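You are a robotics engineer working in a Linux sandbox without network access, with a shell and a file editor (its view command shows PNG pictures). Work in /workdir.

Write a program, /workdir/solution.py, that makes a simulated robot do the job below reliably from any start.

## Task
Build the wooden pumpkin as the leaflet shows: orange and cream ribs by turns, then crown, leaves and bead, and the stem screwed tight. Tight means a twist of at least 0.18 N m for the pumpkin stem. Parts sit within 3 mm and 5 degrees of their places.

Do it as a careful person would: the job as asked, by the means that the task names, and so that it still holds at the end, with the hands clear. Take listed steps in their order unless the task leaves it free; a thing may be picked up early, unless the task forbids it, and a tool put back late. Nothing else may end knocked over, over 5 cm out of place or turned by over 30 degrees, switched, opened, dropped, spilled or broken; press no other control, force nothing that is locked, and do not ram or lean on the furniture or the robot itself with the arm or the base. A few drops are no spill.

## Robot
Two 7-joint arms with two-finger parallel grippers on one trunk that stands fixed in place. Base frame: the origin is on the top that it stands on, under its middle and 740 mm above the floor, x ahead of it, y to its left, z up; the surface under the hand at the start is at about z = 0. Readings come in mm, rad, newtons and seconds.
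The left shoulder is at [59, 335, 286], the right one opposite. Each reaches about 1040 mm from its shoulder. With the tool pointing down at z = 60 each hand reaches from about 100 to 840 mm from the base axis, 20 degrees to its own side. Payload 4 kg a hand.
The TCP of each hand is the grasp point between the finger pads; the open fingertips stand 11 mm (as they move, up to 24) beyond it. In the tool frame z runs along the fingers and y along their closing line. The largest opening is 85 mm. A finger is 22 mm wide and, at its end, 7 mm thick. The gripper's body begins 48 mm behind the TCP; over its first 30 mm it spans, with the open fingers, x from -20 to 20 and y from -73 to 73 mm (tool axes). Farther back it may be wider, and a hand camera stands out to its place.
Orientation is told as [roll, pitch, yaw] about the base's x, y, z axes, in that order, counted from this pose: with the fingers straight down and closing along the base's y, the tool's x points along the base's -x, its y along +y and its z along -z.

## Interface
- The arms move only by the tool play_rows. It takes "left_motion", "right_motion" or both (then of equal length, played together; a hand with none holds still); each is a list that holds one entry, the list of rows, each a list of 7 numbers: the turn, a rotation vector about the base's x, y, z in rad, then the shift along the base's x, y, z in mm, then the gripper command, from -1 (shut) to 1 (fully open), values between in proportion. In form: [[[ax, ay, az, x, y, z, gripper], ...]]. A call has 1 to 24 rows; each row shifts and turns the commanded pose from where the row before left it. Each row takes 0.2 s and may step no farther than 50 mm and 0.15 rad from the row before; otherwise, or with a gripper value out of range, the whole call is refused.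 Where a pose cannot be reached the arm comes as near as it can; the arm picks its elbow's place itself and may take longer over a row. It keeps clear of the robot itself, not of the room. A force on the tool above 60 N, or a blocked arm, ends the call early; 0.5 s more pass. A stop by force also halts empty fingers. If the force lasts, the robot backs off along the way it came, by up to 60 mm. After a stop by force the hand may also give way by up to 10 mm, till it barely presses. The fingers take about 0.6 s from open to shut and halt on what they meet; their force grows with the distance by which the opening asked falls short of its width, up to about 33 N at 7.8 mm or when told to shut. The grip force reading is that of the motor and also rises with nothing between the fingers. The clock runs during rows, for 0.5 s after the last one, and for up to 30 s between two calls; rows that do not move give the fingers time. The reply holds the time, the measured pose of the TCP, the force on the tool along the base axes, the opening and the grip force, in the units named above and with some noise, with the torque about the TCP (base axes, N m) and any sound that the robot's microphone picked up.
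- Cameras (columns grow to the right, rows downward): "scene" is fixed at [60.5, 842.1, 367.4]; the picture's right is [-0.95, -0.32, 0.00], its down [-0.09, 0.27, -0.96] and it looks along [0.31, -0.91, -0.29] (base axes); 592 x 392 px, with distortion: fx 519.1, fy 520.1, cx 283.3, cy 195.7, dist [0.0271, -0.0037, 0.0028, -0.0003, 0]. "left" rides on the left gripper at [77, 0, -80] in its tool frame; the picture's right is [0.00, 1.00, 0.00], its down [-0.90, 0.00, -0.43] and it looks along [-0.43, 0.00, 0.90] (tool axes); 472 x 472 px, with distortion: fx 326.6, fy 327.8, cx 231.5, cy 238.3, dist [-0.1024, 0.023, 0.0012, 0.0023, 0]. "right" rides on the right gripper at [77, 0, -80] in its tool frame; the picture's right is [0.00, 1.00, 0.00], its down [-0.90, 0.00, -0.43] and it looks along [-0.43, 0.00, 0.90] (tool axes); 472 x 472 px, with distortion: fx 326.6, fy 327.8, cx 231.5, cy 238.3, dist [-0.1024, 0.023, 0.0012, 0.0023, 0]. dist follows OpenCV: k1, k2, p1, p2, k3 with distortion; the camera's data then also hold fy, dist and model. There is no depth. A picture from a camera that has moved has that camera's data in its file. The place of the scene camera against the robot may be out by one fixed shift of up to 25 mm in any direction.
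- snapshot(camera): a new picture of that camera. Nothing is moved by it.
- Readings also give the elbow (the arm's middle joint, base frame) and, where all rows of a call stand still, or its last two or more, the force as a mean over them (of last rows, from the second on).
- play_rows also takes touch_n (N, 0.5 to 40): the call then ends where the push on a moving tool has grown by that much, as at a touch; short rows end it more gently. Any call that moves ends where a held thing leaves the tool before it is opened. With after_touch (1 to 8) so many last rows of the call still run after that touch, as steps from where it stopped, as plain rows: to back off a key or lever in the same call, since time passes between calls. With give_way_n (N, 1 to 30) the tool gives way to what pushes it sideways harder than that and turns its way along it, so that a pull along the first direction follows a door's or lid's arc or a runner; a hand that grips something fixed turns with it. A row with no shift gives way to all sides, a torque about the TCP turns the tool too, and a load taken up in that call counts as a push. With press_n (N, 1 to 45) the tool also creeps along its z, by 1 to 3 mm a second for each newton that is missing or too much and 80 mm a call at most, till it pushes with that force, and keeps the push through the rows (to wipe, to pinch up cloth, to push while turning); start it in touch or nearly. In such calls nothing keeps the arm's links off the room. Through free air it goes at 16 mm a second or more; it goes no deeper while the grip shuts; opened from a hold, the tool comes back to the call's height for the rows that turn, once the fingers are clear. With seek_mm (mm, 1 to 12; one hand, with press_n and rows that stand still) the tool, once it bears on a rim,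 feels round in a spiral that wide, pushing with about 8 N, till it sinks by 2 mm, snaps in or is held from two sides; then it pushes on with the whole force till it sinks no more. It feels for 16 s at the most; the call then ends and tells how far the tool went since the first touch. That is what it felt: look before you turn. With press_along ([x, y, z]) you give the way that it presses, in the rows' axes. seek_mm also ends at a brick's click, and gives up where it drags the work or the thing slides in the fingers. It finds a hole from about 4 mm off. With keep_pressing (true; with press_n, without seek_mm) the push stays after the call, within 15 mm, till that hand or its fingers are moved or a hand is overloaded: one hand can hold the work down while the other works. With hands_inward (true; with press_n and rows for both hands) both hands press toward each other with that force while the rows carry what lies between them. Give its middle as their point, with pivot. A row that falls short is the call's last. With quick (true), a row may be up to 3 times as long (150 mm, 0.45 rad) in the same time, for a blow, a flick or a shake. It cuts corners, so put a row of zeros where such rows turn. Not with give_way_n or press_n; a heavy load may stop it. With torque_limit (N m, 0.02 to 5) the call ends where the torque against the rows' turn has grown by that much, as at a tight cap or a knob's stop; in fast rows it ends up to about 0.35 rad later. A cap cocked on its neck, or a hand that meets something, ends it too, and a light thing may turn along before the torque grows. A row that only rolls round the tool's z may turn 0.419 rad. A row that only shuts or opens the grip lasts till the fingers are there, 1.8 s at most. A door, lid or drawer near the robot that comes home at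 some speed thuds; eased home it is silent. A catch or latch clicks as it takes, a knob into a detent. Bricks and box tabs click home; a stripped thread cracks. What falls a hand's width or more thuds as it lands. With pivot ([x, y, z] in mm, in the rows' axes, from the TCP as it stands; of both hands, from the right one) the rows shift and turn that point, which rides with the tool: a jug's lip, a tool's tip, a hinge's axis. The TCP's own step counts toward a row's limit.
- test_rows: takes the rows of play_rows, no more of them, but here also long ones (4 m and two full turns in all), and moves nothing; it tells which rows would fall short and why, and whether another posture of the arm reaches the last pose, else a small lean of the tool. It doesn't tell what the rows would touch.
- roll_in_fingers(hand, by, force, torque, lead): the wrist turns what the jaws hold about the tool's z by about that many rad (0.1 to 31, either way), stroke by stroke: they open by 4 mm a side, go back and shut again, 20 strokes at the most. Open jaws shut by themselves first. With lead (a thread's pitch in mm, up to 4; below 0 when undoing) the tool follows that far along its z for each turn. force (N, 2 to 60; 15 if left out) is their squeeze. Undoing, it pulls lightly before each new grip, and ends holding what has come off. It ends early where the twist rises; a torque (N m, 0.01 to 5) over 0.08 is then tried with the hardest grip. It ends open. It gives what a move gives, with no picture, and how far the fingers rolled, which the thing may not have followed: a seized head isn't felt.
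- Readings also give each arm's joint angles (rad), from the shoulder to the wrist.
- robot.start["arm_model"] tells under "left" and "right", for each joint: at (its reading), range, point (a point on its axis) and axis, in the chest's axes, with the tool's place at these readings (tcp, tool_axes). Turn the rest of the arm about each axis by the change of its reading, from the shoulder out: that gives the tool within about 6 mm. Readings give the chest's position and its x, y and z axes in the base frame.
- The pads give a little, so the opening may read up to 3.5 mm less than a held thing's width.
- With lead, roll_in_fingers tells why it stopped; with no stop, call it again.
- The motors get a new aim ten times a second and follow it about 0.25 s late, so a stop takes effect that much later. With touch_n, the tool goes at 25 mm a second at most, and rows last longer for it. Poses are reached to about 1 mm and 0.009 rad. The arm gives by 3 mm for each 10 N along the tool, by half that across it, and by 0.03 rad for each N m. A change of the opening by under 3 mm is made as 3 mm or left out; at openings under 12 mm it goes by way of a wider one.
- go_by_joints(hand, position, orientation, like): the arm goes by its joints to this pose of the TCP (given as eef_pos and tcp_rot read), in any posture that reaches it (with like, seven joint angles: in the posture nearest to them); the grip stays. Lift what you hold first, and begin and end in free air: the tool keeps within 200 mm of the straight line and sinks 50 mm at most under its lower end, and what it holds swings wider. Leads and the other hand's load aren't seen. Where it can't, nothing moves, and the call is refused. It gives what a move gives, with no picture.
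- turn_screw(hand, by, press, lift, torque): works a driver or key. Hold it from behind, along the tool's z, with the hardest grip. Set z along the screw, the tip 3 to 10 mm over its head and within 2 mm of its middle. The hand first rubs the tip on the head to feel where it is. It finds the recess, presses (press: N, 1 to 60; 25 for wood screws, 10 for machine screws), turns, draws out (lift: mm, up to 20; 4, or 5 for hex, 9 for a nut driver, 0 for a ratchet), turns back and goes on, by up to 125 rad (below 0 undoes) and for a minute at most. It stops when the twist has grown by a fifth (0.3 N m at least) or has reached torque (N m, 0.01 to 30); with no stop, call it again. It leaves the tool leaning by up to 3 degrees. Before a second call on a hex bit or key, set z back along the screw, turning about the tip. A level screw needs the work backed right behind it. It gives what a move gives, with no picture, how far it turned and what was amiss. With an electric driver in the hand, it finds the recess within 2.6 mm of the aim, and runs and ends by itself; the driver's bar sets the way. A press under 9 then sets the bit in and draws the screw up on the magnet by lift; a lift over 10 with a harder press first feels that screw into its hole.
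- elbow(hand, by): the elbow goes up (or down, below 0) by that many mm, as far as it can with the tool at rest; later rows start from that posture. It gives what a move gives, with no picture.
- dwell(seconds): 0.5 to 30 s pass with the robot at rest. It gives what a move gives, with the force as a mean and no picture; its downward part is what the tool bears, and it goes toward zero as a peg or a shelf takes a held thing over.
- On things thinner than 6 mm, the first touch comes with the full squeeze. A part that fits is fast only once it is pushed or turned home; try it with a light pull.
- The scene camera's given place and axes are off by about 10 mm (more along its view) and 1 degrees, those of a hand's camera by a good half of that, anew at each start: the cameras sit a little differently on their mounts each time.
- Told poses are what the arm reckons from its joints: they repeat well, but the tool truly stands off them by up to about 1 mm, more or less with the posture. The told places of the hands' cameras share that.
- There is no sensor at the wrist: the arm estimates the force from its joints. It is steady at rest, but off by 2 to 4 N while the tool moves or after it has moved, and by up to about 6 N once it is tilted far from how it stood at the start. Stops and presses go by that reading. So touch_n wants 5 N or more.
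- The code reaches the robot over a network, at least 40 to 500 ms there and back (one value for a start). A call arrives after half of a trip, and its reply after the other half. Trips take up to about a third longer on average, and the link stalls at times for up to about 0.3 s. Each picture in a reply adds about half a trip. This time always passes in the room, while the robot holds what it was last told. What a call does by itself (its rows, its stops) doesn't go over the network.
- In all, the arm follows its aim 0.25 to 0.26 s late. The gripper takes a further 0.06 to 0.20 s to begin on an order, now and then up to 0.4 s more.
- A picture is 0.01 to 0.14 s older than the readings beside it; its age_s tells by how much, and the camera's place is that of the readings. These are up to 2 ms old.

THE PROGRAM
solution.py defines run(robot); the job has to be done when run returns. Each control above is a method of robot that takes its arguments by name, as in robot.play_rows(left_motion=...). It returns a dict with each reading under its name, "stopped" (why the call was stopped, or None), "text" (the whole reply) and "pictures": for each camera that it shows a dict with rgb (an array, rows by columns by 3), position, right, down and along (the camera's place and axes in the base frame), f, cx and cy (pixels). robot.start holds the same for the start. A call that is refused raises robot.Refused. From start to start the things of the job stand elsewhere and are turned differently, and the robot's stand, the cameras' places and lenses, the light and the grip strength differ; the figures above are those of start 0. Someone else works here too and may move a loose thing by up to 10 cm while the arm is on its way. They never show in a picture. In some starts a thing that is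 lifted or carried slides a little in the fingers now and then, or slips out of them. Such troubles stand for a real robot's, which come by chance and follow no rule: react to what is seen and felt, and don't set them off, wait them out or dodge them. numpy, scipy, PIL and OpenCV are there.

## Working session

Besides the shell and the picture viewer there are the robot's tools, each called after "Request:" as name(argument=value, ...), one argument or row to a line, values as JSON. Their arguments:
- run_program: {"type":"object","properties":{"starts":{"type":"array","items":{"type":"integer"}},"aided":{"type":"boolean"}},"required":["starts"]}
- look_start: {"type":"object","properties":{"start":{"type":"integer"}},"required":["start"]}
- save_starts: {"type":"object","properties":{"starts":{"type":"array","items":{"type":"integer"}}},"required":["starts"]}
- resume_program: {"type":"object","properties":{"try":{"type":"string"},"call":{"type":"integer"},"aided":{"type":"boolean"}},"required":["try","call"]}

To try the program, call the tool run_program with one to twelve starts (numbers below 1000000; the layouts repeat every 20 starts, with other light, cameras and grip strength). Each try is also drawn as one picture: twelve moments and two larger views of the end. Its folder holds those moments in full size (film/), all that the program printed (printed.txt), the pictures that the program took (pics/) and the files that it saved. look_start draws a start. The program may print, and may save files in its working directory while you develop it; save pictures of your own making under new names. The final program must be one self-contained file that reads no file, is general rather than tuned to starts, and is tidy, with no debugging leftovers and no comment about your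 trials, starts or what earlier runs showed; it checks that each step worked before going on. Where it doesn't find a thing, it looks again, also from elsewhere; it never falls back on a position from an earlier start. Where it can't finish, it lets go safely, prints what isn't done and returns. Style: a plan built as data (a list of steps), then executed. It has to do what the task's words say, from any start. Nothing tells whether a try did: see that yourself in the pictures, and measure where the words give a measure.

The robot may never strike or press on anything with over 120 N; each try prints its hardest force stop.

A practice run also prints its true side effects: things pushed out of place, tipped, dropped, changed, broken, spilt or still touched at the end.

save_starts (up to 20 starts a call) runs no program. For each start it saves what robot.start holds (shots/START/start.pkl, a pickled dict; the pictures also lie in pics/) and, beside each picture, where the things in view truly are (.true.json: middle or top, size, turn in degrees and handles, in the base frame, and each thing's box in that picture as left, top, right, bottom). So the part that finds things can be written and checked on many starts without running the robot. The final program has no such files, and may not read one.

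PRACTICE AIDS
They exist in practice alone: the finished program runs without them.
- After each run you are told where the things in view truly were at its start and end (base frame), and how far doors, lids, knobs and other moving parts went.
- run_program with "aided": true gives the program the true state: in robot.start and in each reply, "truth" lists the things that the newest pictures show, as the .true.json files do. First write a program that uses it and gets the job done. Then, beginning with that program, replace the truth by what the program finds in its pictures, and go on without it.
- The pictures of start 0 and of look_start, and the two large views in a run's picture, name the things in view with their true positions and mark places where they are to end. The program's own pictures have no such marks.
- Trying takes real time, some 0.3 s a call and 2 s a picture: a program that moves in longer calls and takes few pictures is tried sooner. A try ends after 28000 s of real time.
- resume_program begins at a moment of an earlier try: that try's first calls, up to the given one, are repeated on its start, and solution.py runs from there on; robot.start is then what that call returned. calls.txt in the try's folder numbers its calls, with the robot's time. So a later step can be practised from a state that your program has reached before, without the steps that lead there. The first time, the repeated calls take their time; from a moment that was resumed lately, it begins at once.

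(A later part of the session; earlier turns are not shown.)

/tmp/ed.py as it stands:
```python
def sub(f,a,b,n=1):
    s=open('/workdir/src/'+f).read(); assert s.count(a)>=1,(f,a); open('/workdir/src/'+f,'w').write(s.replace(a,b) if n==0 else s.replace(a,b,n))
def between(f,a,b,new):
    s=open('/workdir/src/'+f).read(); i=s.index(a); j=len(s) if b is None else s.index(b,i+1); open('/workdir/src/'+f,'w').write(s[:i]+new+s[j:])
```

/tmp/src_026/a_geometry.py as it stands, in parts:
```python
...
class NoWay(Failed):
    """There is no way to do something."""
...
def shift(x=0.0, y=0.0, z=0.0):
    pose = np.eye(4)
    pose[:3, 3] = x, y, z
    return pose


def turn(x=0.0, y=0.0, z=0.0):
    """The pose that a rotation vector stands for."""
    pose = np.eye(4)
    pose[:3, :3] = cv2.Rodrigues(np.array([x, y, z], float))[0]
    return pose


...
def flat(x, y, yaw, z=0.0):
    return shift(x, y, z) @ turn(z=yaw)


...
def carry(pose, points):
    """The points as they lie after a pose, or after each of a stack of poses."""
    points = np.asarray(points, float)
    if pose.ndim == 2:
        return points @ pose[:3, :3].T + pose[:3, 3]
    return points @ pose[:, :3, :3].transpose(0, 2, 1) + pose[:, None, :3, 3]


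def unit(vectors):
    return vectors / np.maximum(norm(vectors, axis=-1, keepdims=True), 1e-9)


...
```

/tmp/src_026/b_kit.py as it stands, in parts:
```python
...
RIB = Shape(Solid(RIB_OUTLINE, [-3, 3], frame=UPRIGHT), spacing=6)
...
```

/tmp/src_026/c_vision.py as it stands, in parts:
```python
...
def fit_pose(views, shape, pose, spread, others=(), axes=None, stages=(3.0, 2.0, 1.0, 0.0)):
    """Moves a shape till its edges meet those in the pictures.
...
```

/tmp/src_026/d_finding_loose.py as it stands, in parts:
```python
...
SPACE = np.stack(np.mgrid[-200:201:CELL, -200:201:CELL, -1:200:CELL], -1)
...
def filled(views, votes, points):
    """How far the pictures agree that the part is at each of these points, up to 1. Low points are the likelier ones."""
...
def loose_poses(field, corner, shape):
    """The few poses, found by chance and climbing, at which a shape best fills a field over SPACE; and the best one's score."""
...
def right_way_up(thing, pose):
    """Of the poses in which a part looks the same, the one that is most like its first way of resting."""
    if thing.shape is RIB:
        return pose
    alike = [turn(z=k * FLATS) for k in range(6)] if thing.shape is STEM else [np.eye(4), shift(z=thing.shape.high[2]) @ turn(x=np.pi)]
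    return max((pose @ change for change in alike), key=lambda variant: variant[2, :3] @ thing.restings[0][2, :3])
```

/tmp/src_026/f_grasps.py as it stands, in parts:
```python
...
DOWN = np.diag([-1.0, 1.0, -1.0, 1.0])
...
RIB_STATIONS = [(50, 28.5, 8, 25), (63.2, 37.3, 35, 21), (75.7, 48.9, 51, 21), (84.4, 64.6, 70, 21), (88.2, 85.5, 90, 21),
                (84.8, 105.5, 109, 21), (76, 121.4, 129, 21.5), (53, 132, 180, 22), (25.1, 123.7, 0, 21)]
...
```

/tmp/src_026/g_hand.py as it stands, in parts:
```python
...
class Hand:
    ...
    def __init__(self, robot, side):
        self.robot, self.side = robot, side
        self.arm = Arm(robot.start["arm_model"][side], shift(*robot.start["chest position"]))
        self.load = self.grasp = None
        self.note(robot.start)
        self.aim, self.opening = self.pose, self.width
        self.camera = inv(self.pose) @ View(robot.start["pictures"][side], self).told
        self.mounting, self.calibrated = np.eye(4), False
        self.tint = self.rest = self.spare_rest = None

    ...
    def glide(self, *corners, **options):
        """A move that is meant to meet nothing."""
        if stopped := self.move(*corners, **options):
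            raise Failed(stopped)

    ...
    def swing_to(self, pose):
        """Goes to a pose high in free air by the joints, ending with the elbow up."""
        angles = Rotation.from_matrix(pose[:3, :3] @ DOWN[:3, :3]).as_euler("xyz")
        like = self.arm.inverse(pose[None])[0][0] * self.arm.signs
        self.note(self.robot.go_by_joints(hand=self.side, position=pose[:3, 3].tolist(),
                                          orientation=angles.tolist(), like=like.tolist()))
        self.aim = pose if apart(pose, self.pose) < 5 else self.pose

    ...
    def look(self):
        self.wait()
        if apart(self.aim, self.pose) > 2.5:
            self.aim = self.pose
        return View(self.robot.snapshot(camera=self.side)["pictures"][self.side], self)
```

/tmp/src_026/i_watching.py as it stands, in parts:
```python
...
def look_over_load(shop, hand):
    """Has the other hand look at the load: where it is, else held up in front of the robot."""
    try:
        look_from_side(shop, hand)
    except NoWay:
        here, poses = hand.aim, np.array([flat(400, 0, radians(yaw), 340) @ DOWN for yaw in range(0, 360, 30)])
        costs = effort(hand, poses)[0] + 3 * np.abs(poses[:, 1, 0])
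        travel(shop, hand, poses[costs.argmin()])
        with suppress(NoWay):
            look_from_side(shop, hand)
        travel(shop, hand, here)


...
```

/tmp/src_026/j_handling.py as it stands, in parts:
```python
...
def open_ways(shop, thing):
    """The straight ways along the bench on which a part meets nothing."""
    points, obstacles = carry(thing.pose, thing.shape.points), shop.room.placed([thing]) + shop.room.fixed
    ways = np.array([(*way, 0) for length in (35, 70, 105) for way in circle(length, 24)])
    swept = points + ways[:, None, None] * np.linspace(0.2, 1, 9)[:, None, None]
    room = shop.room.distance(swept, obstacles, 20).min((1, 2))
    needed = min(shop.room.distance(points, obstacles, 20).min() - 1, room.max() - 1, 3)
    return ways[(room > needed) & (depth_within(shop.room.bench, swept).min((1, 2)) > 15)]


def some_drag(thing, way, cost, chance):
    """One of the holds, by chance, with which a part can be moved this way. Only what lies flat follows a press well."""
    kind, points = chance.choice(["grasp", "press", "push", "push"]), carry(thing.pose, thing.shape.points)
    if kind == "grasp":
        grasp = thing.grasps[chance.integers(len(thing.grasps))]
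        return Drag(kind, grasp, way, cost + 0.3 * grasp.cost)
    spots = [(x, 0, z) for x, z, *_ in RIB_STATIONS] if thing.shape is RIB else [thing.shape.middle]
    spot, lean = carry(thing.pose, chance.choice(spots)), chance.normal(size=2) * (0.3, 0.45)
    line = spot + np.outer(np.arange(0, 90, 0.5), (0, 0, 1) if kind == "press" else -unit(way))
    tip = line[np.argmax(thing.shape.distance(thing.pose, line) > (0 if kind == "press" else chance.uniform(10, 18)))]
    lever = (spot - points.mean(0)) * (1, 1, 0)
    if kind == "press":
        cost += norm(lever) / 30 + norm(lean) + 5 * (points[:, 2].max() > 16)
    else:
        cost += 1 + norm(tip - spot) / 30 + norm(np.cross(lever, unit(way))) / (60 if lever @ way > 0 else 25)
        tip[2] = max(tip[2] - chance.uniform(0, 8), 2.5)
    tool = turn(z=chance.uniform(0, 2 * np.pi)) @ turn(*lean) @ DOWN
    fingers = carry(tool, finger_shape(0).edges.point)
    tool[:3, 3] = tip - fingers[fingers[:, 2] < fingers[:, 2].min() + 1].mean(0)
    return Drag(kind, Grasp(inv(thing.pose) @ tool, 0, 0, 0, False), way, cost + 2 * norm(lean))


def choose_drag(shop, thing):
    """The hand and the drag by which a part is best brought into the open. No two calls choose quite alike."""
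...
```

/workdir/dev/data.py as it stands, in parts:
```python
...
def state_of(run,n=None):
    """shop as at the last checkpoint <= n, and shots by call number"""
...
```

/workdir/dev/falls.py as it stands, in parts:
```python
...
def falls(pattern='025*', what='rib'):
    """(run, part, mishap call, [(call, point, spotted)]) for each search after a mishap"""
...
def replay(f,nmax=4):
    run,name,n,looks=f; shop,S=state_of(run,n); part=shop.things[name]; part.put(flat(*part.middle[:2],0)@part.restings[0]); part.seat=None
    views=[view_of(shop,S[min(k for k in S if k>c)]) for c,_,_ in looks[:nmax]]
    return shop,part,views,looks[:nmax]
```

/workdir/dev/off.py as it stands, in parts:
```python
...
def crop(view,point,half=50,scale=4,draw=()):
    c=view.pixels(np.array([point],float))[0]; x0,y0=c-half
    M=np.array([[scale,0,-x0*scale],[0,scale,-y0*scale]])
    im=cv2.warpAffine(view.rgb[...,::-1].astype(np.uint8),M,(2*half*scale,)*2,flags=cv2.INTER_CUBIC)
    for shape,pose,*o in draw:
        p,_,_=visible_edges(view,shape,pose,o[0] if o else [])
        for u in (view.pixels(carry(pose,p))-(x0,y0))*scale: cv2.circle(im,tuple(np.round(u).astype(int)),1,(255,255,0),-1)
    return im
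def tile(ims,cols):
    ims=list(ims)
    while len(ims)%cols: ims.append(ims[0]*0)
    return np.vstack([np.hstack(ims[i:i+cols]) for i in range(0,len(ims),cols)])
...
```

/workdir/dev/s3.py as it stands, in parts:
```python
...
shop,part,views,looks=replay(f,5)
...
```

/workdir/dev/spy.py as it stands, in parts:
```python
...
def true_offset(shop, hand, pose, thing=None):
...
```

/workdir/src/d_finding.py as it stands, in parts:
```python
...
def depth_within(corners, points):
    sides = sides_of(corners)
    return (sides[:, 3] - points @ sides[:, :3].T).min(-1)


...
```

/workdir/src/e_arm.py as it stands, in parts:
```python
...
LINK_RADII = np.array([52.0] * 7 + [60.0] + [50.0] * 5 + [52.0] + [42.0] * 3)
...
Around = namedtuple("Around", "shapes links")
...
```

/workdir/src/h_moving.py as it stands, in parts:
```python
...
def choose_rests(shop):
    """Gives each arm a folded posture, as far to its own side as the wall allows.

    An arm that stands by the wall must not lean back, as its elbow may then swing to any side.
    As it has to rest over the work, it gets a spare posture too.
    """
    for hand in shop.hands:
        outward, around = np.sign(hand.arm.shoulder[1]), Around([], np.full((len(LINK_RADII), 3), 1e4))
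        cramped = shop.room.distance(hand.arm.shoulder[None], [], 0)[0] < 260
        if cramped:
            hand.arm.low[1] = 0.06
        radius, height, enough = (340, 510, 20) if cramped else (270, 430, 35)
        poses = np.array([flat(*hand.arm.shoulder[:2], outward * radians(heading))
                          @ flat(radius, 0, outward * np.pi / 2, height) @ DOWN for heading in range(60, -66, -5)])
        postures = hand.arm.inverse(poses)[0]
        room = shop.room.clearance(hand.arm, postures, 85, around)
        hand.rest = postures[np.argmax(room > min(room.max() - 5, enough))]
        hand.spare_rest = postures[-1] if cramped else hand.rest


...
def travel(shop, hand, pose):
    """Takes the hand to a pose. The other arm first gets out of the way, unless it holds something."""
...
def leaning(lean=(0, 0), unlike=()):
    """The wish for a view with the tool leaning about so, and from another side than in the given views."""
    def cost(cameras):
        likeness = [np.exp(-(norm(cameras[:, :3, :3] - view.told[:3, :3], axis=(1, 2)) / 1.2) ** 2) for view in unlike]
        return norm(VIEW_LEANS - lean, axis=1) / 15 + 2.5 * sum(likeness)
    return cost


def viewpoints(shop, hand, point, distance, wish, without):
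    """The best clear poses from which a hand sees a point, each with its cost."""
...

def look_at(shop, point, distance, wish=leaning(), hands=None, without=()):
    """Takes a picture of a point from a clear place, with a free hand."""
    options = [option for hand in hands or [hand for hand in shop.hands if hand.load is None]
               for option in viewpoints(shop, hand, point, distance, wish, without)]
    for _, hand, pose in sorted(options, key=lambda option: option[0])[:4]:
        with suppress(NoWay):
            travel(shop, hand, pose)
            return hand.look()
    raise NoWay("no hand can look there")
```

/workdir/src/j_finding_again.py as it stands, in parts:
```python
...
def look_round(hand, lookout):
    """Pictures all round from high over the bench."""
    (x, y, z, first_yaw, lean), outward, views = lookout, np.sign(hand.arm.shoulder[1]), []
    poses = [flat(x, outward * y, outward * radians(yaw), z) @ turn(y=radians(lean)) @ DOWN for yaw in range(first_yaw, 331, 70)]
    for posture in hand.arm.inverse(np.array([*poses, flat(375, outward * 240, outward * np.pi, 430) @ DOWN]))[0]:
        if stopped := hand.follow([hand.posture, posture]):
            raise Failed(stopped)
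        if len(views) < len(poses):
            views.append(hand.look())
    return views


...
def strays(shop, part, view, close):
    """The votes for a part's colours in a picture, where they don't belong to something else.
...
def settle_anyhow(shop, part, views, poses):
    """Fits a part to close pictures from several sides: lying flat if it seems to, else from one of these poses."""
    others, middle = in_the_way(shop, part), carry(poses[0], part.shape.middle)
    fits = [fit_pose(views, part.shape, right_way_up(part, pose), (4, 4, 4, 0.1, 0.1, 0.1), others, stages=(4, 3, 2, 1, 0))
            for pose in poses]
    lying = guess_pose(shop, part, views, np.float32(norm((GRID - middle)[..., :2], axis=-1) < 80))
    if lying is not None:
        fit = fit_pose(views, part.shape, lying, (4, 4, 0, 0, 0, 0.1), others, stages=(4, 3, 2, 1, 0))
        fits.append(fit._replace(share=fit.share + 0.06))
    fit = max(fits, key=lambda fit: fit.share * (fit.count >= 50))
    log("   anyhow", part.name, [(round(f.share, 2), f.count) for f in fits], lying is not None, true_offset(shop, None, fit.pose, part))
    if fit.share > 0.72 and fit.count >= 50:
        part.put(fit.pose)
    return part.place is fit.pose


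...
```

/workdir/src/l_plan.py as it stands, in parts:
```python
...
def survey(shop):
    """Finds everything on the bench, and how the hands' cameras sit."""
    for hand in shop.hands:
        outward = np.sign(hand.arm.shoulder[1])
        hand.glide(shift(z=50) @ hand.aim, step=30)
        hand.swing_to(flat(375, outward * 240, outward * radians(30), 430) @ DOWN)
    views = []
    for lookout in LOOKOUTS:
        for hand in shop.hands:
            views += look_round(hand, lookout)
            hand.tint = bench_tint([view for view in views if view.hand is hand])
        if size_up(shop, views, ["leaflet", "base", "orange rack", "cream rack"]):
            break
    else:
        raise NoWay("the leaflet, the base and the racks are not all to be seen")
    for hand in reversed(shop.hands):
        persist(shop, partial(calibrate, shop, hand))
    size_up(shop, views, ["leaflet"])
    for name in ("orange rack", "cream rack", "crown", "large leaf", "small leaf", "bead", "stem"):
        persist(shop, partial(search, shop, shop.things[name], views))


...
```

```bash
cd /workdir && export OMP_NUM_THREADS=1 && python - <<'EOF'
exec(open('/workdir/dev/ed.py').read())
between('h_moving.py','def look_at(',None,'''def look_at(shop, point, distance, wish=leaning(), hands=None, without=()):
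    """Takes a picture of a point from a clear place, with a free hand; from a little farther off if it must be."""
    for farther in (1.0, 1.2):
        options = [option for hand in hands or [hand for hand in shop.hands if hand.load is None]
                   for option in viewpoints(shop, hand, point, farther * distance, wish, without)]
        for _, hand, pose in sorted(options, key=lambda option: option[0])[:3]:
            with suppress(NoWay):
                travel(shop, hand, pose)
                return hand.look()
    raise NoWay("no hand can look there")
''')
sub('i_watching.py','''        here, poses = hand.aim, np.array([flat(400, 0, radians(yaw), 340) @ DOWN for yaw in range(0, 360, 30)])
''','''        here = hand.aim
        poses = np.array([flat(400, 120 * hand.outward, radians(yaw), 400) @ DOWN for yaw in range(0, 360, 30)])
''')
sub('g_hand.py','''        self.load = self.grasp = None
''','''        self.outward = np.sign(self.arm.shoulder[1])
        self.load = self.grasp = None
''')
sub('h_moving.py','''        outward, around = np.sign(hand.arm.shoulder[1]), Around([], np.full((len(LINK_RADII), 3), 1e4))''','''        outward, around = hand.outward, Around([], np.full((len(LINK_RADII), 3), 1e4))''')
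sub('j_finding_again.py','lookout, np.sign(hand.arm.shoulder[1]), []','lookout, hand.outward, []')
sub('l_plan.py','''        outward = np.sign(hand.arm.shoulder[1])
        hand.glide(shift(z=50) @ hand.aim, step=30)
        hand.swing_to(flat(375, outward * 240, outward * radians(30), 430) @ DOWN)''','''        hand.glide(shift(z=50) @ hand.aim, step=30)
        hand.swing_to(flat(375, hand.outward * 240, hand.outward * radians(30), 430) @ DOWN)''')
EOF
grep -n "sign(hand" src/*.py; cat dev/falls.py dev/s1.py
```

```text
exec(open('/workdir/dev/data.py').read())
import re
def falls(pattern='025*', what='rib'):
    """(run, part, mishap call, [(call, point, spotted)]) for each search after a mishap"""
    out=[]
    for d in sorted(glob.glob('/workdir/runs/'+pattern)):
        cur=None
        for l in open(d+'/log.txt'):
            if m:=re.match(r"MISHAP Lost\('the (.*) is not where it was'\) call (\d+)",l): cur=(d.split('/')[-1],m[1],int(m[2]),[]); out.append(cur)
            elif cur and (m:=re.match(r"   search part (.*) at \[(.*)\] (\w+) call (\d+)",l)): cur[3].append((int(m[4]),np.array(m[2].split(),float),m[3]=='True'))
            elif not l.startswith((' ','checkpoint')): cur=None
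    return [f for f in out if what in f[1] and f[3]]
def replay(f,nmax=4):
    run,name,n,looks=f; shop,S=state_of(run,n); part=shop.things[name]; part.put(flat(*part.middle[:2],0)@part.restings[0]); part.seat=None
    views=[view_of(shop,S[min(k for k in S if k>c)]) for c,_,_ in looks[:nmax]]
    return shop,part,views,looks[:nmax]
exec(open('/workdir/dev/falls.py').read())
log=lambda *a:None
out={}; ims=[]
for f in falls():
    shop,part,views,looks=replay(f)
    votes=[strays(shop,part,v,k>0) for k,v in enumerate(views)]; cells=SPACE+looks[-1][1]*(1,1,0)
    score,poses=loose_poses(filled(views,votes,cells),cells[0,0,0],part.shape)
    ok=settle_anyhow(shop,part,views[1:],poses)
    print(f[:3],round(score,2),ok,part.middle,true_offset(shop,None,part.pose,part),flush=True)
    if ok: out[f[:3]]=part.pose
    ims.append(crop(views[-1],part.middle if ok else looks[-1][1],140,1,[(RIB,part.pose)])); cv2.putText(ims[-1],f"{f[0][-3:]} {f[2]}",(4,16),0,.55,(0,255,255),2)
pickle.dump(out,open('/workdir/dev/fallen.pkl','wb')); cv2.imwrite('/tmp/a.png',tile(ims,5))
```

```bash
cd /workdir && export OMP_NUM_THREADS=1 && python - <<'EOF'
exec(open('/workdir/dev/ed.py').read())
s=open('src/d_finding_loose.py').read()
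s+='''

def levelled(thing, pose):
    """The pose tipped about the part's middle till the part lies as it would on a flat top."""
    up = max((pose[:3, :3] @ resting[2, :3] for resting in thing.restings), key=lambda up: up[2])
    middle, tip = carry(pose, thing.shape.middle), unit(np.cross(up, (0, 0, 1))) * np.arccos(min(up[2], 1))
    return shift(*middle) @ turn(*tip) @ shift(*-middle) @ pose
'''
open('src/d_finding_loose.py','w').write(s)
sub('j_finding_again.py','''    fits = [fit_pose(views, part.shape, right_way_up(part, pose), (4, 4, 4, 0.1, 0.1, 0.1), others, stages=(4, 3, 2, 1, 0))
            for pose in poses]
''','''    poses = [right_way_up(part, pose) for pose in poses]
    fits = [fit_pose(views, part.shape, pose, (4, 4, 4, 0.1, 0.1, 0.1), others, stages=(4, 3, 2, 1, 0))
            for pose in (*poses, levelled(part, poses[0]))]
''')
EOF
cat > dev/t7.py <<'EOF'
exec(open('/workdir/dev/falls.py').read())
log=lambda *a:print('   ',*a) if 'anyhow' in a[0] else None
ims=[]
for f in falls('026*',''):
    if str(f[2]) not in sys.argv[1:]: continue
    shop,part,views,looks=replay(f,3)
    votes=[strays(shop,part,v,k>0) for k,v in enumerate(views)]; cells=SPACE+looks[-1][1]*(1,1,0)
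    score,poses=loose_poses(filled(views,votes,cells),cells[0,0,0],part.shape)
    ok=settle_anyhow(shop,part,views[1:],poses)
    print(f[:3],round(score,2),ok,part.middle,true_offset(shop,None,part.pose,part),flush=True)
    for v in views: ims.append(crop(v,part.middle if ok else looks[-1][1],100,2,[(part.shape,part.pose)]))
cv2.imwrite('/tmp/a.png',tile(ims,3))
EOF
python dev/t7.py 808 772 1015
```

```text
       anyhow cream rib 5 [(0.49, 104), (0.49, 106), (0.47, 96), (0.46, 99), (0.5, 107), (0.57, 88)] True TRUE [ 1.32 -0.52  8.  ] tilt 86 (mine 90.0) yaw 88.0 (mine 87.1)
('026_start200', 'cream rib 5', 772) 0.64 False [ 169.3  -123.66    3.  ] TRUE [ 67.7  -25.34   8.  ] tilt 86 (mine 90.0) yaw 88.0 (mine 0.0)
       anyhow large leaf [(0.39, 77), (0.35, 61), (0.29, 27), (0.31, 64), (0.35, 78)] False TRUE [  1.55   1.83 -13.87] tilt 0 (mine 43.6) yaw -126.0 (mine 20.0)
('026_start200', 'large leaf', 1015) 0.71 False [476.81 152.28   4.  ] TRUE [290.19 192.72   0.  ] tilt 0 (mine 0.0) yaw -126.0 (mine 0.0)
       anyhow large leaf [(0.59, 79), (0.56, 74), (0.66, 86), (0.42, 54), (0.94, 183)] False TRUE [ 0.22 -0.27  0.21] tilt 0 (mine 0.7) yaw -155.0 (mine -154.6)
('026_start217', 'large leaf', 808) 0.56 True [613.78 418.27 113.79] TRUE [ 0.22 -0.27  0.21] tilt 0 (mine 0.7) yaw -155.0 (mine -154.6)
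```

View /tmp/a.png

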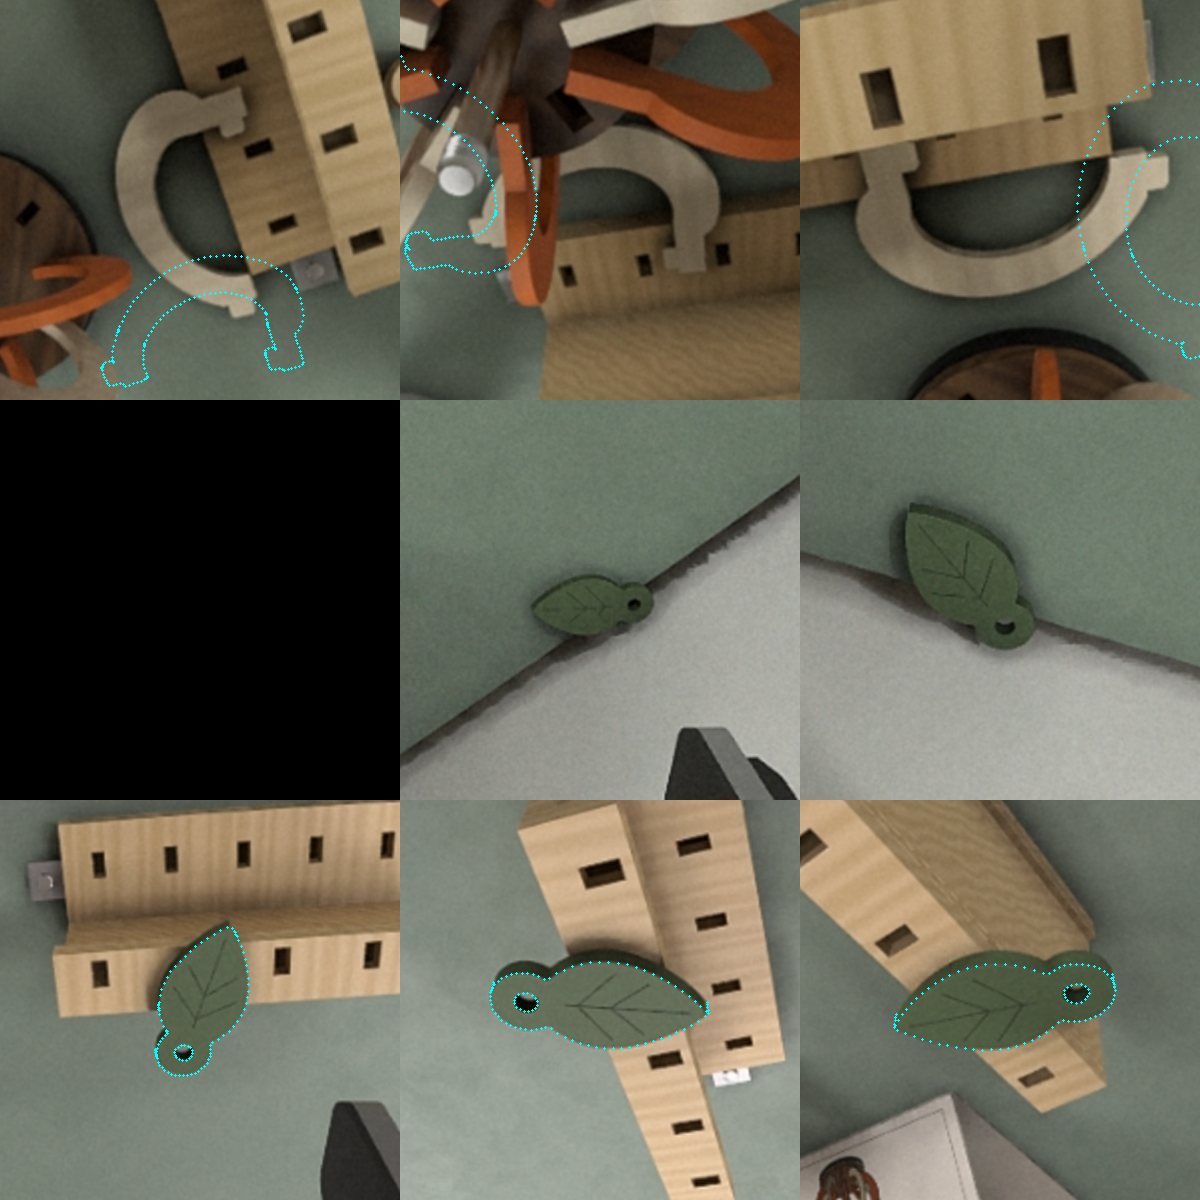

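```bash
cd /workdir && export OMP_NUM_THREADS=1 && python - <<'EOF'
exec(open('/workdir/dev/ed.py').read())
sub('j_handling.py','(depth_within(shop.room.bench, swept).min((1, 2)) > 15)]','(depth_within(shop.room.bench, swept[:, -1]).min(1) > 15)]')
EOF
cat > dev/t8.py <<'EOF'
exec(open('/workdir/dev/data.py').read())
shop,S=state_of('026_start200',1031); t=shop.things['large leaf']; print(t.middle,shop.room.wall,shop.room.bench); t.misses=0
print(len(open_ways(shop,t)))
for _ in range(3):
    t0=time.time()
    try: h,d=choose_drag(shop,t); T=t.pose@d.grasp.pose; print(h.side,d.kind,round(d.cost,1),d.way,T[:3,3],T[:3,2],round(time.time()-t0))
    except NoWay as e: print(e,round(time.time()-t0))
EOF
python dev/t8.py
```

```text
[766.75 344.86   4.  ] [  1.  -0.   0. 775.] [[ -72.  756.]
 [ -72. -648.]
 [ 780. -648.]
 [ 780.  756.]]
21
no hand can get at the large leaf 9
no hand can get at the large leaf 9
no hand can get at the large leaf 9
```

```bash
cd /workdir && export OMP_NUM_THREADS=1 && python - <<'EOF'
exec(open('/workdir/dev/ed.py').read())
sub('j_handling.py','''    spots = [(x, 0, z) for x, z, *_ in RIB_STATIONS] if thing.shape is RIB else [thing.shape.middle]
''','''    spots = thing.shape.middle + (thing.shape.points - thing.shape.middle) * max(chance.uniform(-0.7, 0.7), 0)
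    if thing.shape is RIB:
        spots = [(x, 0, z) for x, z, *_ in RIB_STATIONS]
''')
EOF
python dev/t8.py; grep -A12 "NOTE drag bead" runs/026_start217/log.txt | grep -v "search\|score\|guess" | cut -c1-200 | head -30;  python dev/n7.py 026_start217 1093 1102 | cut -c1-220
```

```text
[766.75 344.86   4.  ] [  1.  -0.   0. 775.] [[ -72.  756.]
 [ -72. -648.]
 [ 780. -648.]
 [ 780.  756.]]
21
left press 11.3 [-90.93  52.5    0.  ] [742.84 334.24  30.18] [ 0.7  -0.41 -0.58] 9
left press 14.5 [-35.    60.62   0.  ] [741.44 338.31  29.51] [ 0.61 -0.53 -0.59] 9
left press 13.3 [-35.   0.   0.] [748.36 331.47  33.59] [ 0.45  0.24 -0.86] 9
NOTE drag bead right press 7.3 [ 24.75 -24.75   0.  ] call 1062
   measure bead 0.95 59 [-0.7  -0.99  0.  ] [0. 0. 0.]
   MOVED wooden bead (1067, array([ 85.,  69.,   7., -90.])) 1079 [107.  48.   7. -90.]
   anyhow bead [(0.95, 120), (0.94, 119), (0.73, 85), (0.93, 118), (1.0, 119)] True TRUE [0.22 1.91 0.  ] tilt 0 (mine 0.0) yaw -90.0 (mine 7.4)
NOTE drag bead left press 5.56 [  27.18 -101.42    0.  ] call 1086
   measure bead 0.94 60 [0.43 0.9  0.  ] [0. 0. 0.]
   MOVED wooden bead (1093, array([107.,  48.,   7., -90.])) 1105 [110.  29.   7. -89.]
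   anyhow bead [(0.95, 118), (0.69, 68), (0.73, 83), (0.69, 77), (1.02, 119)] True TRUE [0.03 0.23 0.  ] tilt 0 (mine 0.0) yaw -89.0 (mine 9.0)
NOTE drag bead left press 5.52 [ 18.12 -67.61   0.  ] call 1111
   measure bead 0.95 61 [-0.01 -0.25  0.  ] [0. 0. 0.]
   MOVED wooden bead (1115, array([110.,  29.,   7., -89.])) 1127 [115.  15.   7. -90.]
   anyhow bead [(0.85, 102), (0.98, 122), (0.65, 75), (0.77, 89), (1.04, 122)] True TRUE [-0.26  0.76  0.  ] tilt 0 (mine 0.0) yaw -90.0 (mine -7.0)
bead left cost 7.74 to base call 1133 t 2524.0 cpu 315
   measure bead 0.93 63 [ 0.33 -0.25  0.  ] [0. 0. 0.]
--
NOTE drag bead left press 8.04 [-24.75 -24.75   0.  ] call 1157
   measure bead 1.0 51 [-0.25 -0.58  0.  ] [0. 0. 0.]
   MOVED wooden bead (1162, array([ 413.,  114.,    7., -163.])) 1174 [ 390.   88.    7. -164.]
   anyhow bead [(0.98, 133), (0.98, 133), (0.87, 118), (0.98, 102), (1.03, 132)] True TRUE [ 0.24 -0.15  0.  ] tilt 180 (mine 0.0) yaw -164.0 (mine -3.5)
bead left cost 3.11 to base call 1180 t 2654.0 cpu 582
   measure bead 0.96 65 [0.08 0.08 0.  ] [0. 0. 0.]
1094 play_rows left 3 2430.9 [110.9, 41.3, 70.4] [-0.25 -0.   -2.61] [ 1.1   0.57 -0.3   2.1   0.11  0.74 -2.  ] [167.1, 133.0, 642.0] [1.5, 0.8, 0.6] 0.0 
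1095 play_rows left 7 2433.1 [107.1, 48.3, 39.6] [-0.25 -0.   -2.61] [ 1.13  0.63 -0.27  2.14  0.13  0.63 -2.01] [171.2, 109.0, 625.9] [-1.1, -0.8, 1.1] 0.0 
1096 play_rows left 1 2434.1 [107.2, 47.9, 39.9] [-0.25 -0.   -2.61] [ 1.13  0.63 -0.27  2.14  0.13  0.63 -2.01] [171.1, 108.9, 626.9] [-0.9, -1.0, 1.0] 0.0 
1097 play_rows left 23 2439.5 [133.8, -52.3, 24.2] [-0.26  0.   -2.61] [ 1.17  0.79 -0.24  1.79  0.12  0.82 -1.98] [182.9, 58.0, 582.9] [-1.5, 4.3, 7.0] 0.0 
1098 play_rows left 1 2440.5 [134.9, -53.6, 24.2] [-0.26  0.   -2.61] [ 1.16  0.79 -0.24  1.78  0.12  0.83 -1.98] [183.1, 58.1, 582.0] [-0.6, 0.1, 1.0] 0.0 
1099 play_rows left 1 2441.5 [134.9, -53.5, 24.3] [-0.26  0.   -2.61] [ 1.16  0.79 -0.24  1.78  0.12  0.83 -1.98] [183.1, 58.1, 582.0] [-0.7, 0.3, 0.5] 0.0 
1100 play_rows left 10 2444.2 [145.7, -72.6, 110.1] [-0.26  0.   -2.61] [ 1.15  0.67 -0.25  1.66  0.08  1.08 -1.95] [172.0, 95.9, 617.1] [-1.0, 1.2, -0.7] 0.0 
1101 play_rows left 1 2446.1 [145.8, -72.6, 110.1] [-0.26  0.   -2.61] [ 1.15  0.67 -0.25  1.66  0.08  1.08 -1.95] [172.0, 95.9, 617.1] [-1.2, 1.2, -0.6] 85.1 
1102 play_rows right 1 2447.0 [329.7, -329.7, 430.1] [-0.    0.   -1.57] [-0.01 -0.1  -0.01  1.56 -0.    1.68  1.58] [18.0, -335.1, 705.1] [-0.8, -0.1, 0.4] 85.1 
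```

```bash
cd /workdir && cat dev/spy.py dev/stub.py; cat dev/state.py; awk 'length>120 && $0 !~ /^ *log\(/ {print FILENAME": "FNR": "length}' src/*.py | wc -l
```

```text
# ---- dev only
import pickle, time
np.set_printoptions(precision=2, suppress=True, linewidth=200)
class Spy:
    def __init__(s, robot):
        s._r = robot; s.start = robot.start; s.Refused = robot.Refused; s.shots = []; s.calls = []; s.states = {}; s.where = {}; s.n = 0; s.truth = robot.start.get('truth'); s.last = robot.start
        s.shots += [dict(cam=c, pic=p, truth=s.truth, n=0, read={k: v for k, v in robot.start.items() if k != 'pictures'}) for c, p in robot.start.get('pictures', {}).items()]
    def __getattr__(s, name):
        def call(**k):
            r = getattr(s._r, name)(**k); s.n += 1
            if name == 'snapshot':
                s.truth = r.get('truth') or []; s.watch()
                s.shots.append(dict(cam=k['camera'], pic=r['pictures'][k['camera']], truth=s.truth, n=s.n, read={k: v for k, v in s.last.items() if k not in ('pictures', 'arm_model')}))
            elif name != 'test_rows':
                s.last = r; s.calls.append((s.n, name, k, {a: b for a, b in r.items() if a not in ('pictures', 'text')}))
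                if r.get('stopped') and 'as much as was asked' not in r['stopped']: log(f'   [{s.n}] {name} STOPPED:', r['stopped'][:300])
                if 'sound' in r['text'] or 'heard' in r['text']: log(f'   [{s.n}] SOUND', [l for l in r['text'].split('\n') if 'sound' in l or 'heard' in l])
            return r
        return call
    def watch(s):
        for t in s.truth:
            if 'rib' not in t['name']:
                old = s.where.get(t['name']); c = np.array([*t['centre'], t['yaw']]); s.where[t['name']] = (s.n, c)
                if old and max(old[1][2], c[2]) < (100 if 'base' in t['name'] else 30) and (norm(old[1][:2] - c[:2]) > 4 or 'base' in t['name'] and abs(old[1][3] - c[3]) > 2): log('   MOVED', t['name'], old, s.n, c)
    def save(s):
        pickle.dump(s.calls, open('calls.pkl', 'wb'))
        pickle.dump(s.shots, open('shots.pkl', 'wb'))

def dev_state(shop):
    L = lambda a: None if a is None else np.asarray(a).tolist()
    return dict(things={n: (L(t.place), None if t.support is None else getattr(t.support, 'name', None) or t.support.side) for n, t in shop.things.items()},
                seats={n: t.seat and (L(t.seat.place), t.seat.support.name) for n, t in shop.things.items()}, bench=L(shop.room.bench), tints=[L(h.tint) for h in shop.hands],
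                hands={h.side: (L(h.aim), h.opening, L(h.mounting), h.calibrated, L(h.rest), L(h.camera), h.load and h.load.name, h.grasp and [L(h.grasp.pose), *h.grasp[1:]]) for h in shop.hands},
                wall=L(shop.room.wall), working=shop.working.side, start={k: shop.robot.start[k] for k in ('arm_model', 'chest position')},
                extra={k: L(v) for k, v in vars(shop).items() if k in ('top',)})
def checkpoint(shop, name=''):
    shop.robot.states[shop.robot.n] = dev_state(shop); pickle.dump(shop.robot.states, open('states.pkl', 'wb'))
    log('checkpoint', shop.robot.n, name, 't', shop.robot.last.get('time'))
def log(*a):
    with open('log.txt', 'a') as f: print(*a, file=f)
def resumed_shop(robot, n, st):
    robot.n = n; r = robot.start = dict(robot.start); r.update(st['start']); r.update(robot._r.dwell(seconds=0.5)); robot.n += 1; r.update(st['start'])
    r['pictures'] = {s: dict(rgb=np.zeros((4, 4, 3)), right=[1, 0, 0], down=[0, 1, 0], along=[0, 0, 1], position=[0, 0, 0], f=1, cx=0, cy=0) for s in ('left', 'right')}
    shop = Shop(robot); A = lambda a: None if a is None else np.array(a)
    by = {**shop.things, **{h.side: h for h in shop.hands}, None: None}
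    for n, (p, s) in st['things'].items(): shop.things[n].put(A(p), by[s])
    for h in shop.hands:
        a, h.opening, m, h.calibrated, r, c, l, g = st['hands'][h.side]; h.grasp = g and Grasp(A(g[0]), *g[1:]); h.aim, h.mounting, h.rest, h.camera, h.load = A(a), A(m), A(r), A(c), by[l]
    for n, v in st['seats'].items(): shop.things[n].seat = v and Spot(A(v[0]), by[v[1]])
    for h, t in zip(shop.hands, st['tints']): h.tint = A(t)
    shop.room.bench = A(st['bench']); shop.room.wall = A(st['wall']); shop.working = by[st['working']]
    choose_rests(shop)
    return shop

TRUE_NAMES = {'crown': 'crown disc', 'bead': 'wooden bead', 'stem': 'pumpkin stem', 'base': 'pumpkin base'}
def true_offset(shop, hand, pose, thing=None):
    thing = thing or hand.load
    if thing.shape is RACK: pose, thing = pose @ RACK_SEATS[2], shop.room.on(thing)[0] if shop.room.on(thing) else thing
    middle = carry(pose, thing.shape.middle)
    tr = min([t for t in shop.robot.truth or [] if t['name'] == TRUE_NAMES.get(thing.name, thing.name.rstrip(' 12345'))], key=lambda t: norm(t['centre'] - middle), default=None)
    if tr is None: return 'TRUE ?'
    R = np.eye(3) if hand is None else hand.pose[:3, :3].T
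    return f"TRUE {R @ (tr['centre'] - middle)} tilt {tr['tilt']} (mine {np.degrees(np.arccos(min(1, pose[2, 2]))):.1f}) yaw {tr['yaw']} (mine {np.degrees(yaw_of(pose)):.1f})"



# ---- dev only: coarse poses from the truth
def truth_poses(T):
    out = {}
    for col in ('orange', 'cream'):
        r = [t for t in T if t['name'] == col + ' rib' and t['foot_top_z'][0] == 5 and t['tilt'] == 0]
        if len(r) == 5: out[col + ' rack'] = flat(*np.mean([t['centre'][:2] for t in r], 0), radians(r[0]['yaw'])) @ shift(-58)
    for t in T:
        P = flat(*t['centre'][:2], radians(t['yaw'])); n = t['name']
        if n == 'pumpkin base': out['base'] = P
        if n == 'crown disc': out['crown'] = P
        if n == 'wooden bead': out['bead'] = P
        if n == 'large leaf': out['large leaf'] = P @ shift(-26.5)
        if n == 'small leaf': out['small leaf'] = P @ shift(-18.5)
        if n == 'leaflet': out['leaflet'] = P @ turn(z=np.pi / 2) @ shift(-96.5)
        if n == 'pumpkin stem': out['stem'] = P @ turn(z=-np.pi / 2) @ shift(z=13) @ turn(y=radians(94)) @ shift(z=-22.5)
    return out

def first_look(shop):
    views = []
    for hand in shop.hands:
        outward = np.sign(hand.arm.shoulder[1])
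        hand.move(shift(z=50) @ hand.aim, step=30)
        post = flat(320, outward * 270, outward * radians(30), 430) @ DOWN
        hand.swing_to(post)
    for hand in shop.hands:
        outward = np.sign(hand.arm.shoulder[1])
        for yaw in range(20, 360, 70):
            pose = flat(350, outward * 170, outward * radians(yaw), 440) @ turn(y=radians(-8)) @ DOWN
            hand.follow([hand.posture, hand.arm.inverse(pose[None])[0][0]])
            views.append(hand.look())
        hand.follow([hand.posture, hand.arm.inverse((flat(320, outward * 270, outward * np.pi, 430) @ DOWN)[None])[0][0]])
    return views

def truth_survey(shop):
    first_look(shop)
    th = {}
    for s in shop.robot.shots:
        for t in s['truth']: th[(t['name'], tuple(np.round(np.array(t['centre'][:2]) / 1)))] = t
    P = truth_poses(list(th.values()))
    for n, p in P.items(): shop.things[n].put(p)
    u = P['orange rack'][:3, 1]; mid = (P['orange rack'][:3, 3] + P['cream rack'][:3, 3]) / 2
    shop.room.wall = np.append(u, u @ mid + 470)
    print('not found', [n for n, t in shop.things.items() if t.place is None])
    choose_rests(shop)
import pickle,sys,numpy as np
def plain(o):
    if isinstance(o,dict): return {k:plain(v) for k,v in o.items()}
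    if isinstance(o,(list,tuple)): return [plain(v) for v in o]
    if isinstance(o,(np.ndarray,np.generic)): return o.tolist()
    return o
st=pickle.load(open(f'/workdir/runs/{sys.argv[1]}/states.pkl','rb'))[int(sys.argv[2])]
open('/workdir/dev/_state.py','w').write(f'\nSTATE_N={sys.argv[2]}\nSTATE={plain(st)!r}\n')
32
```

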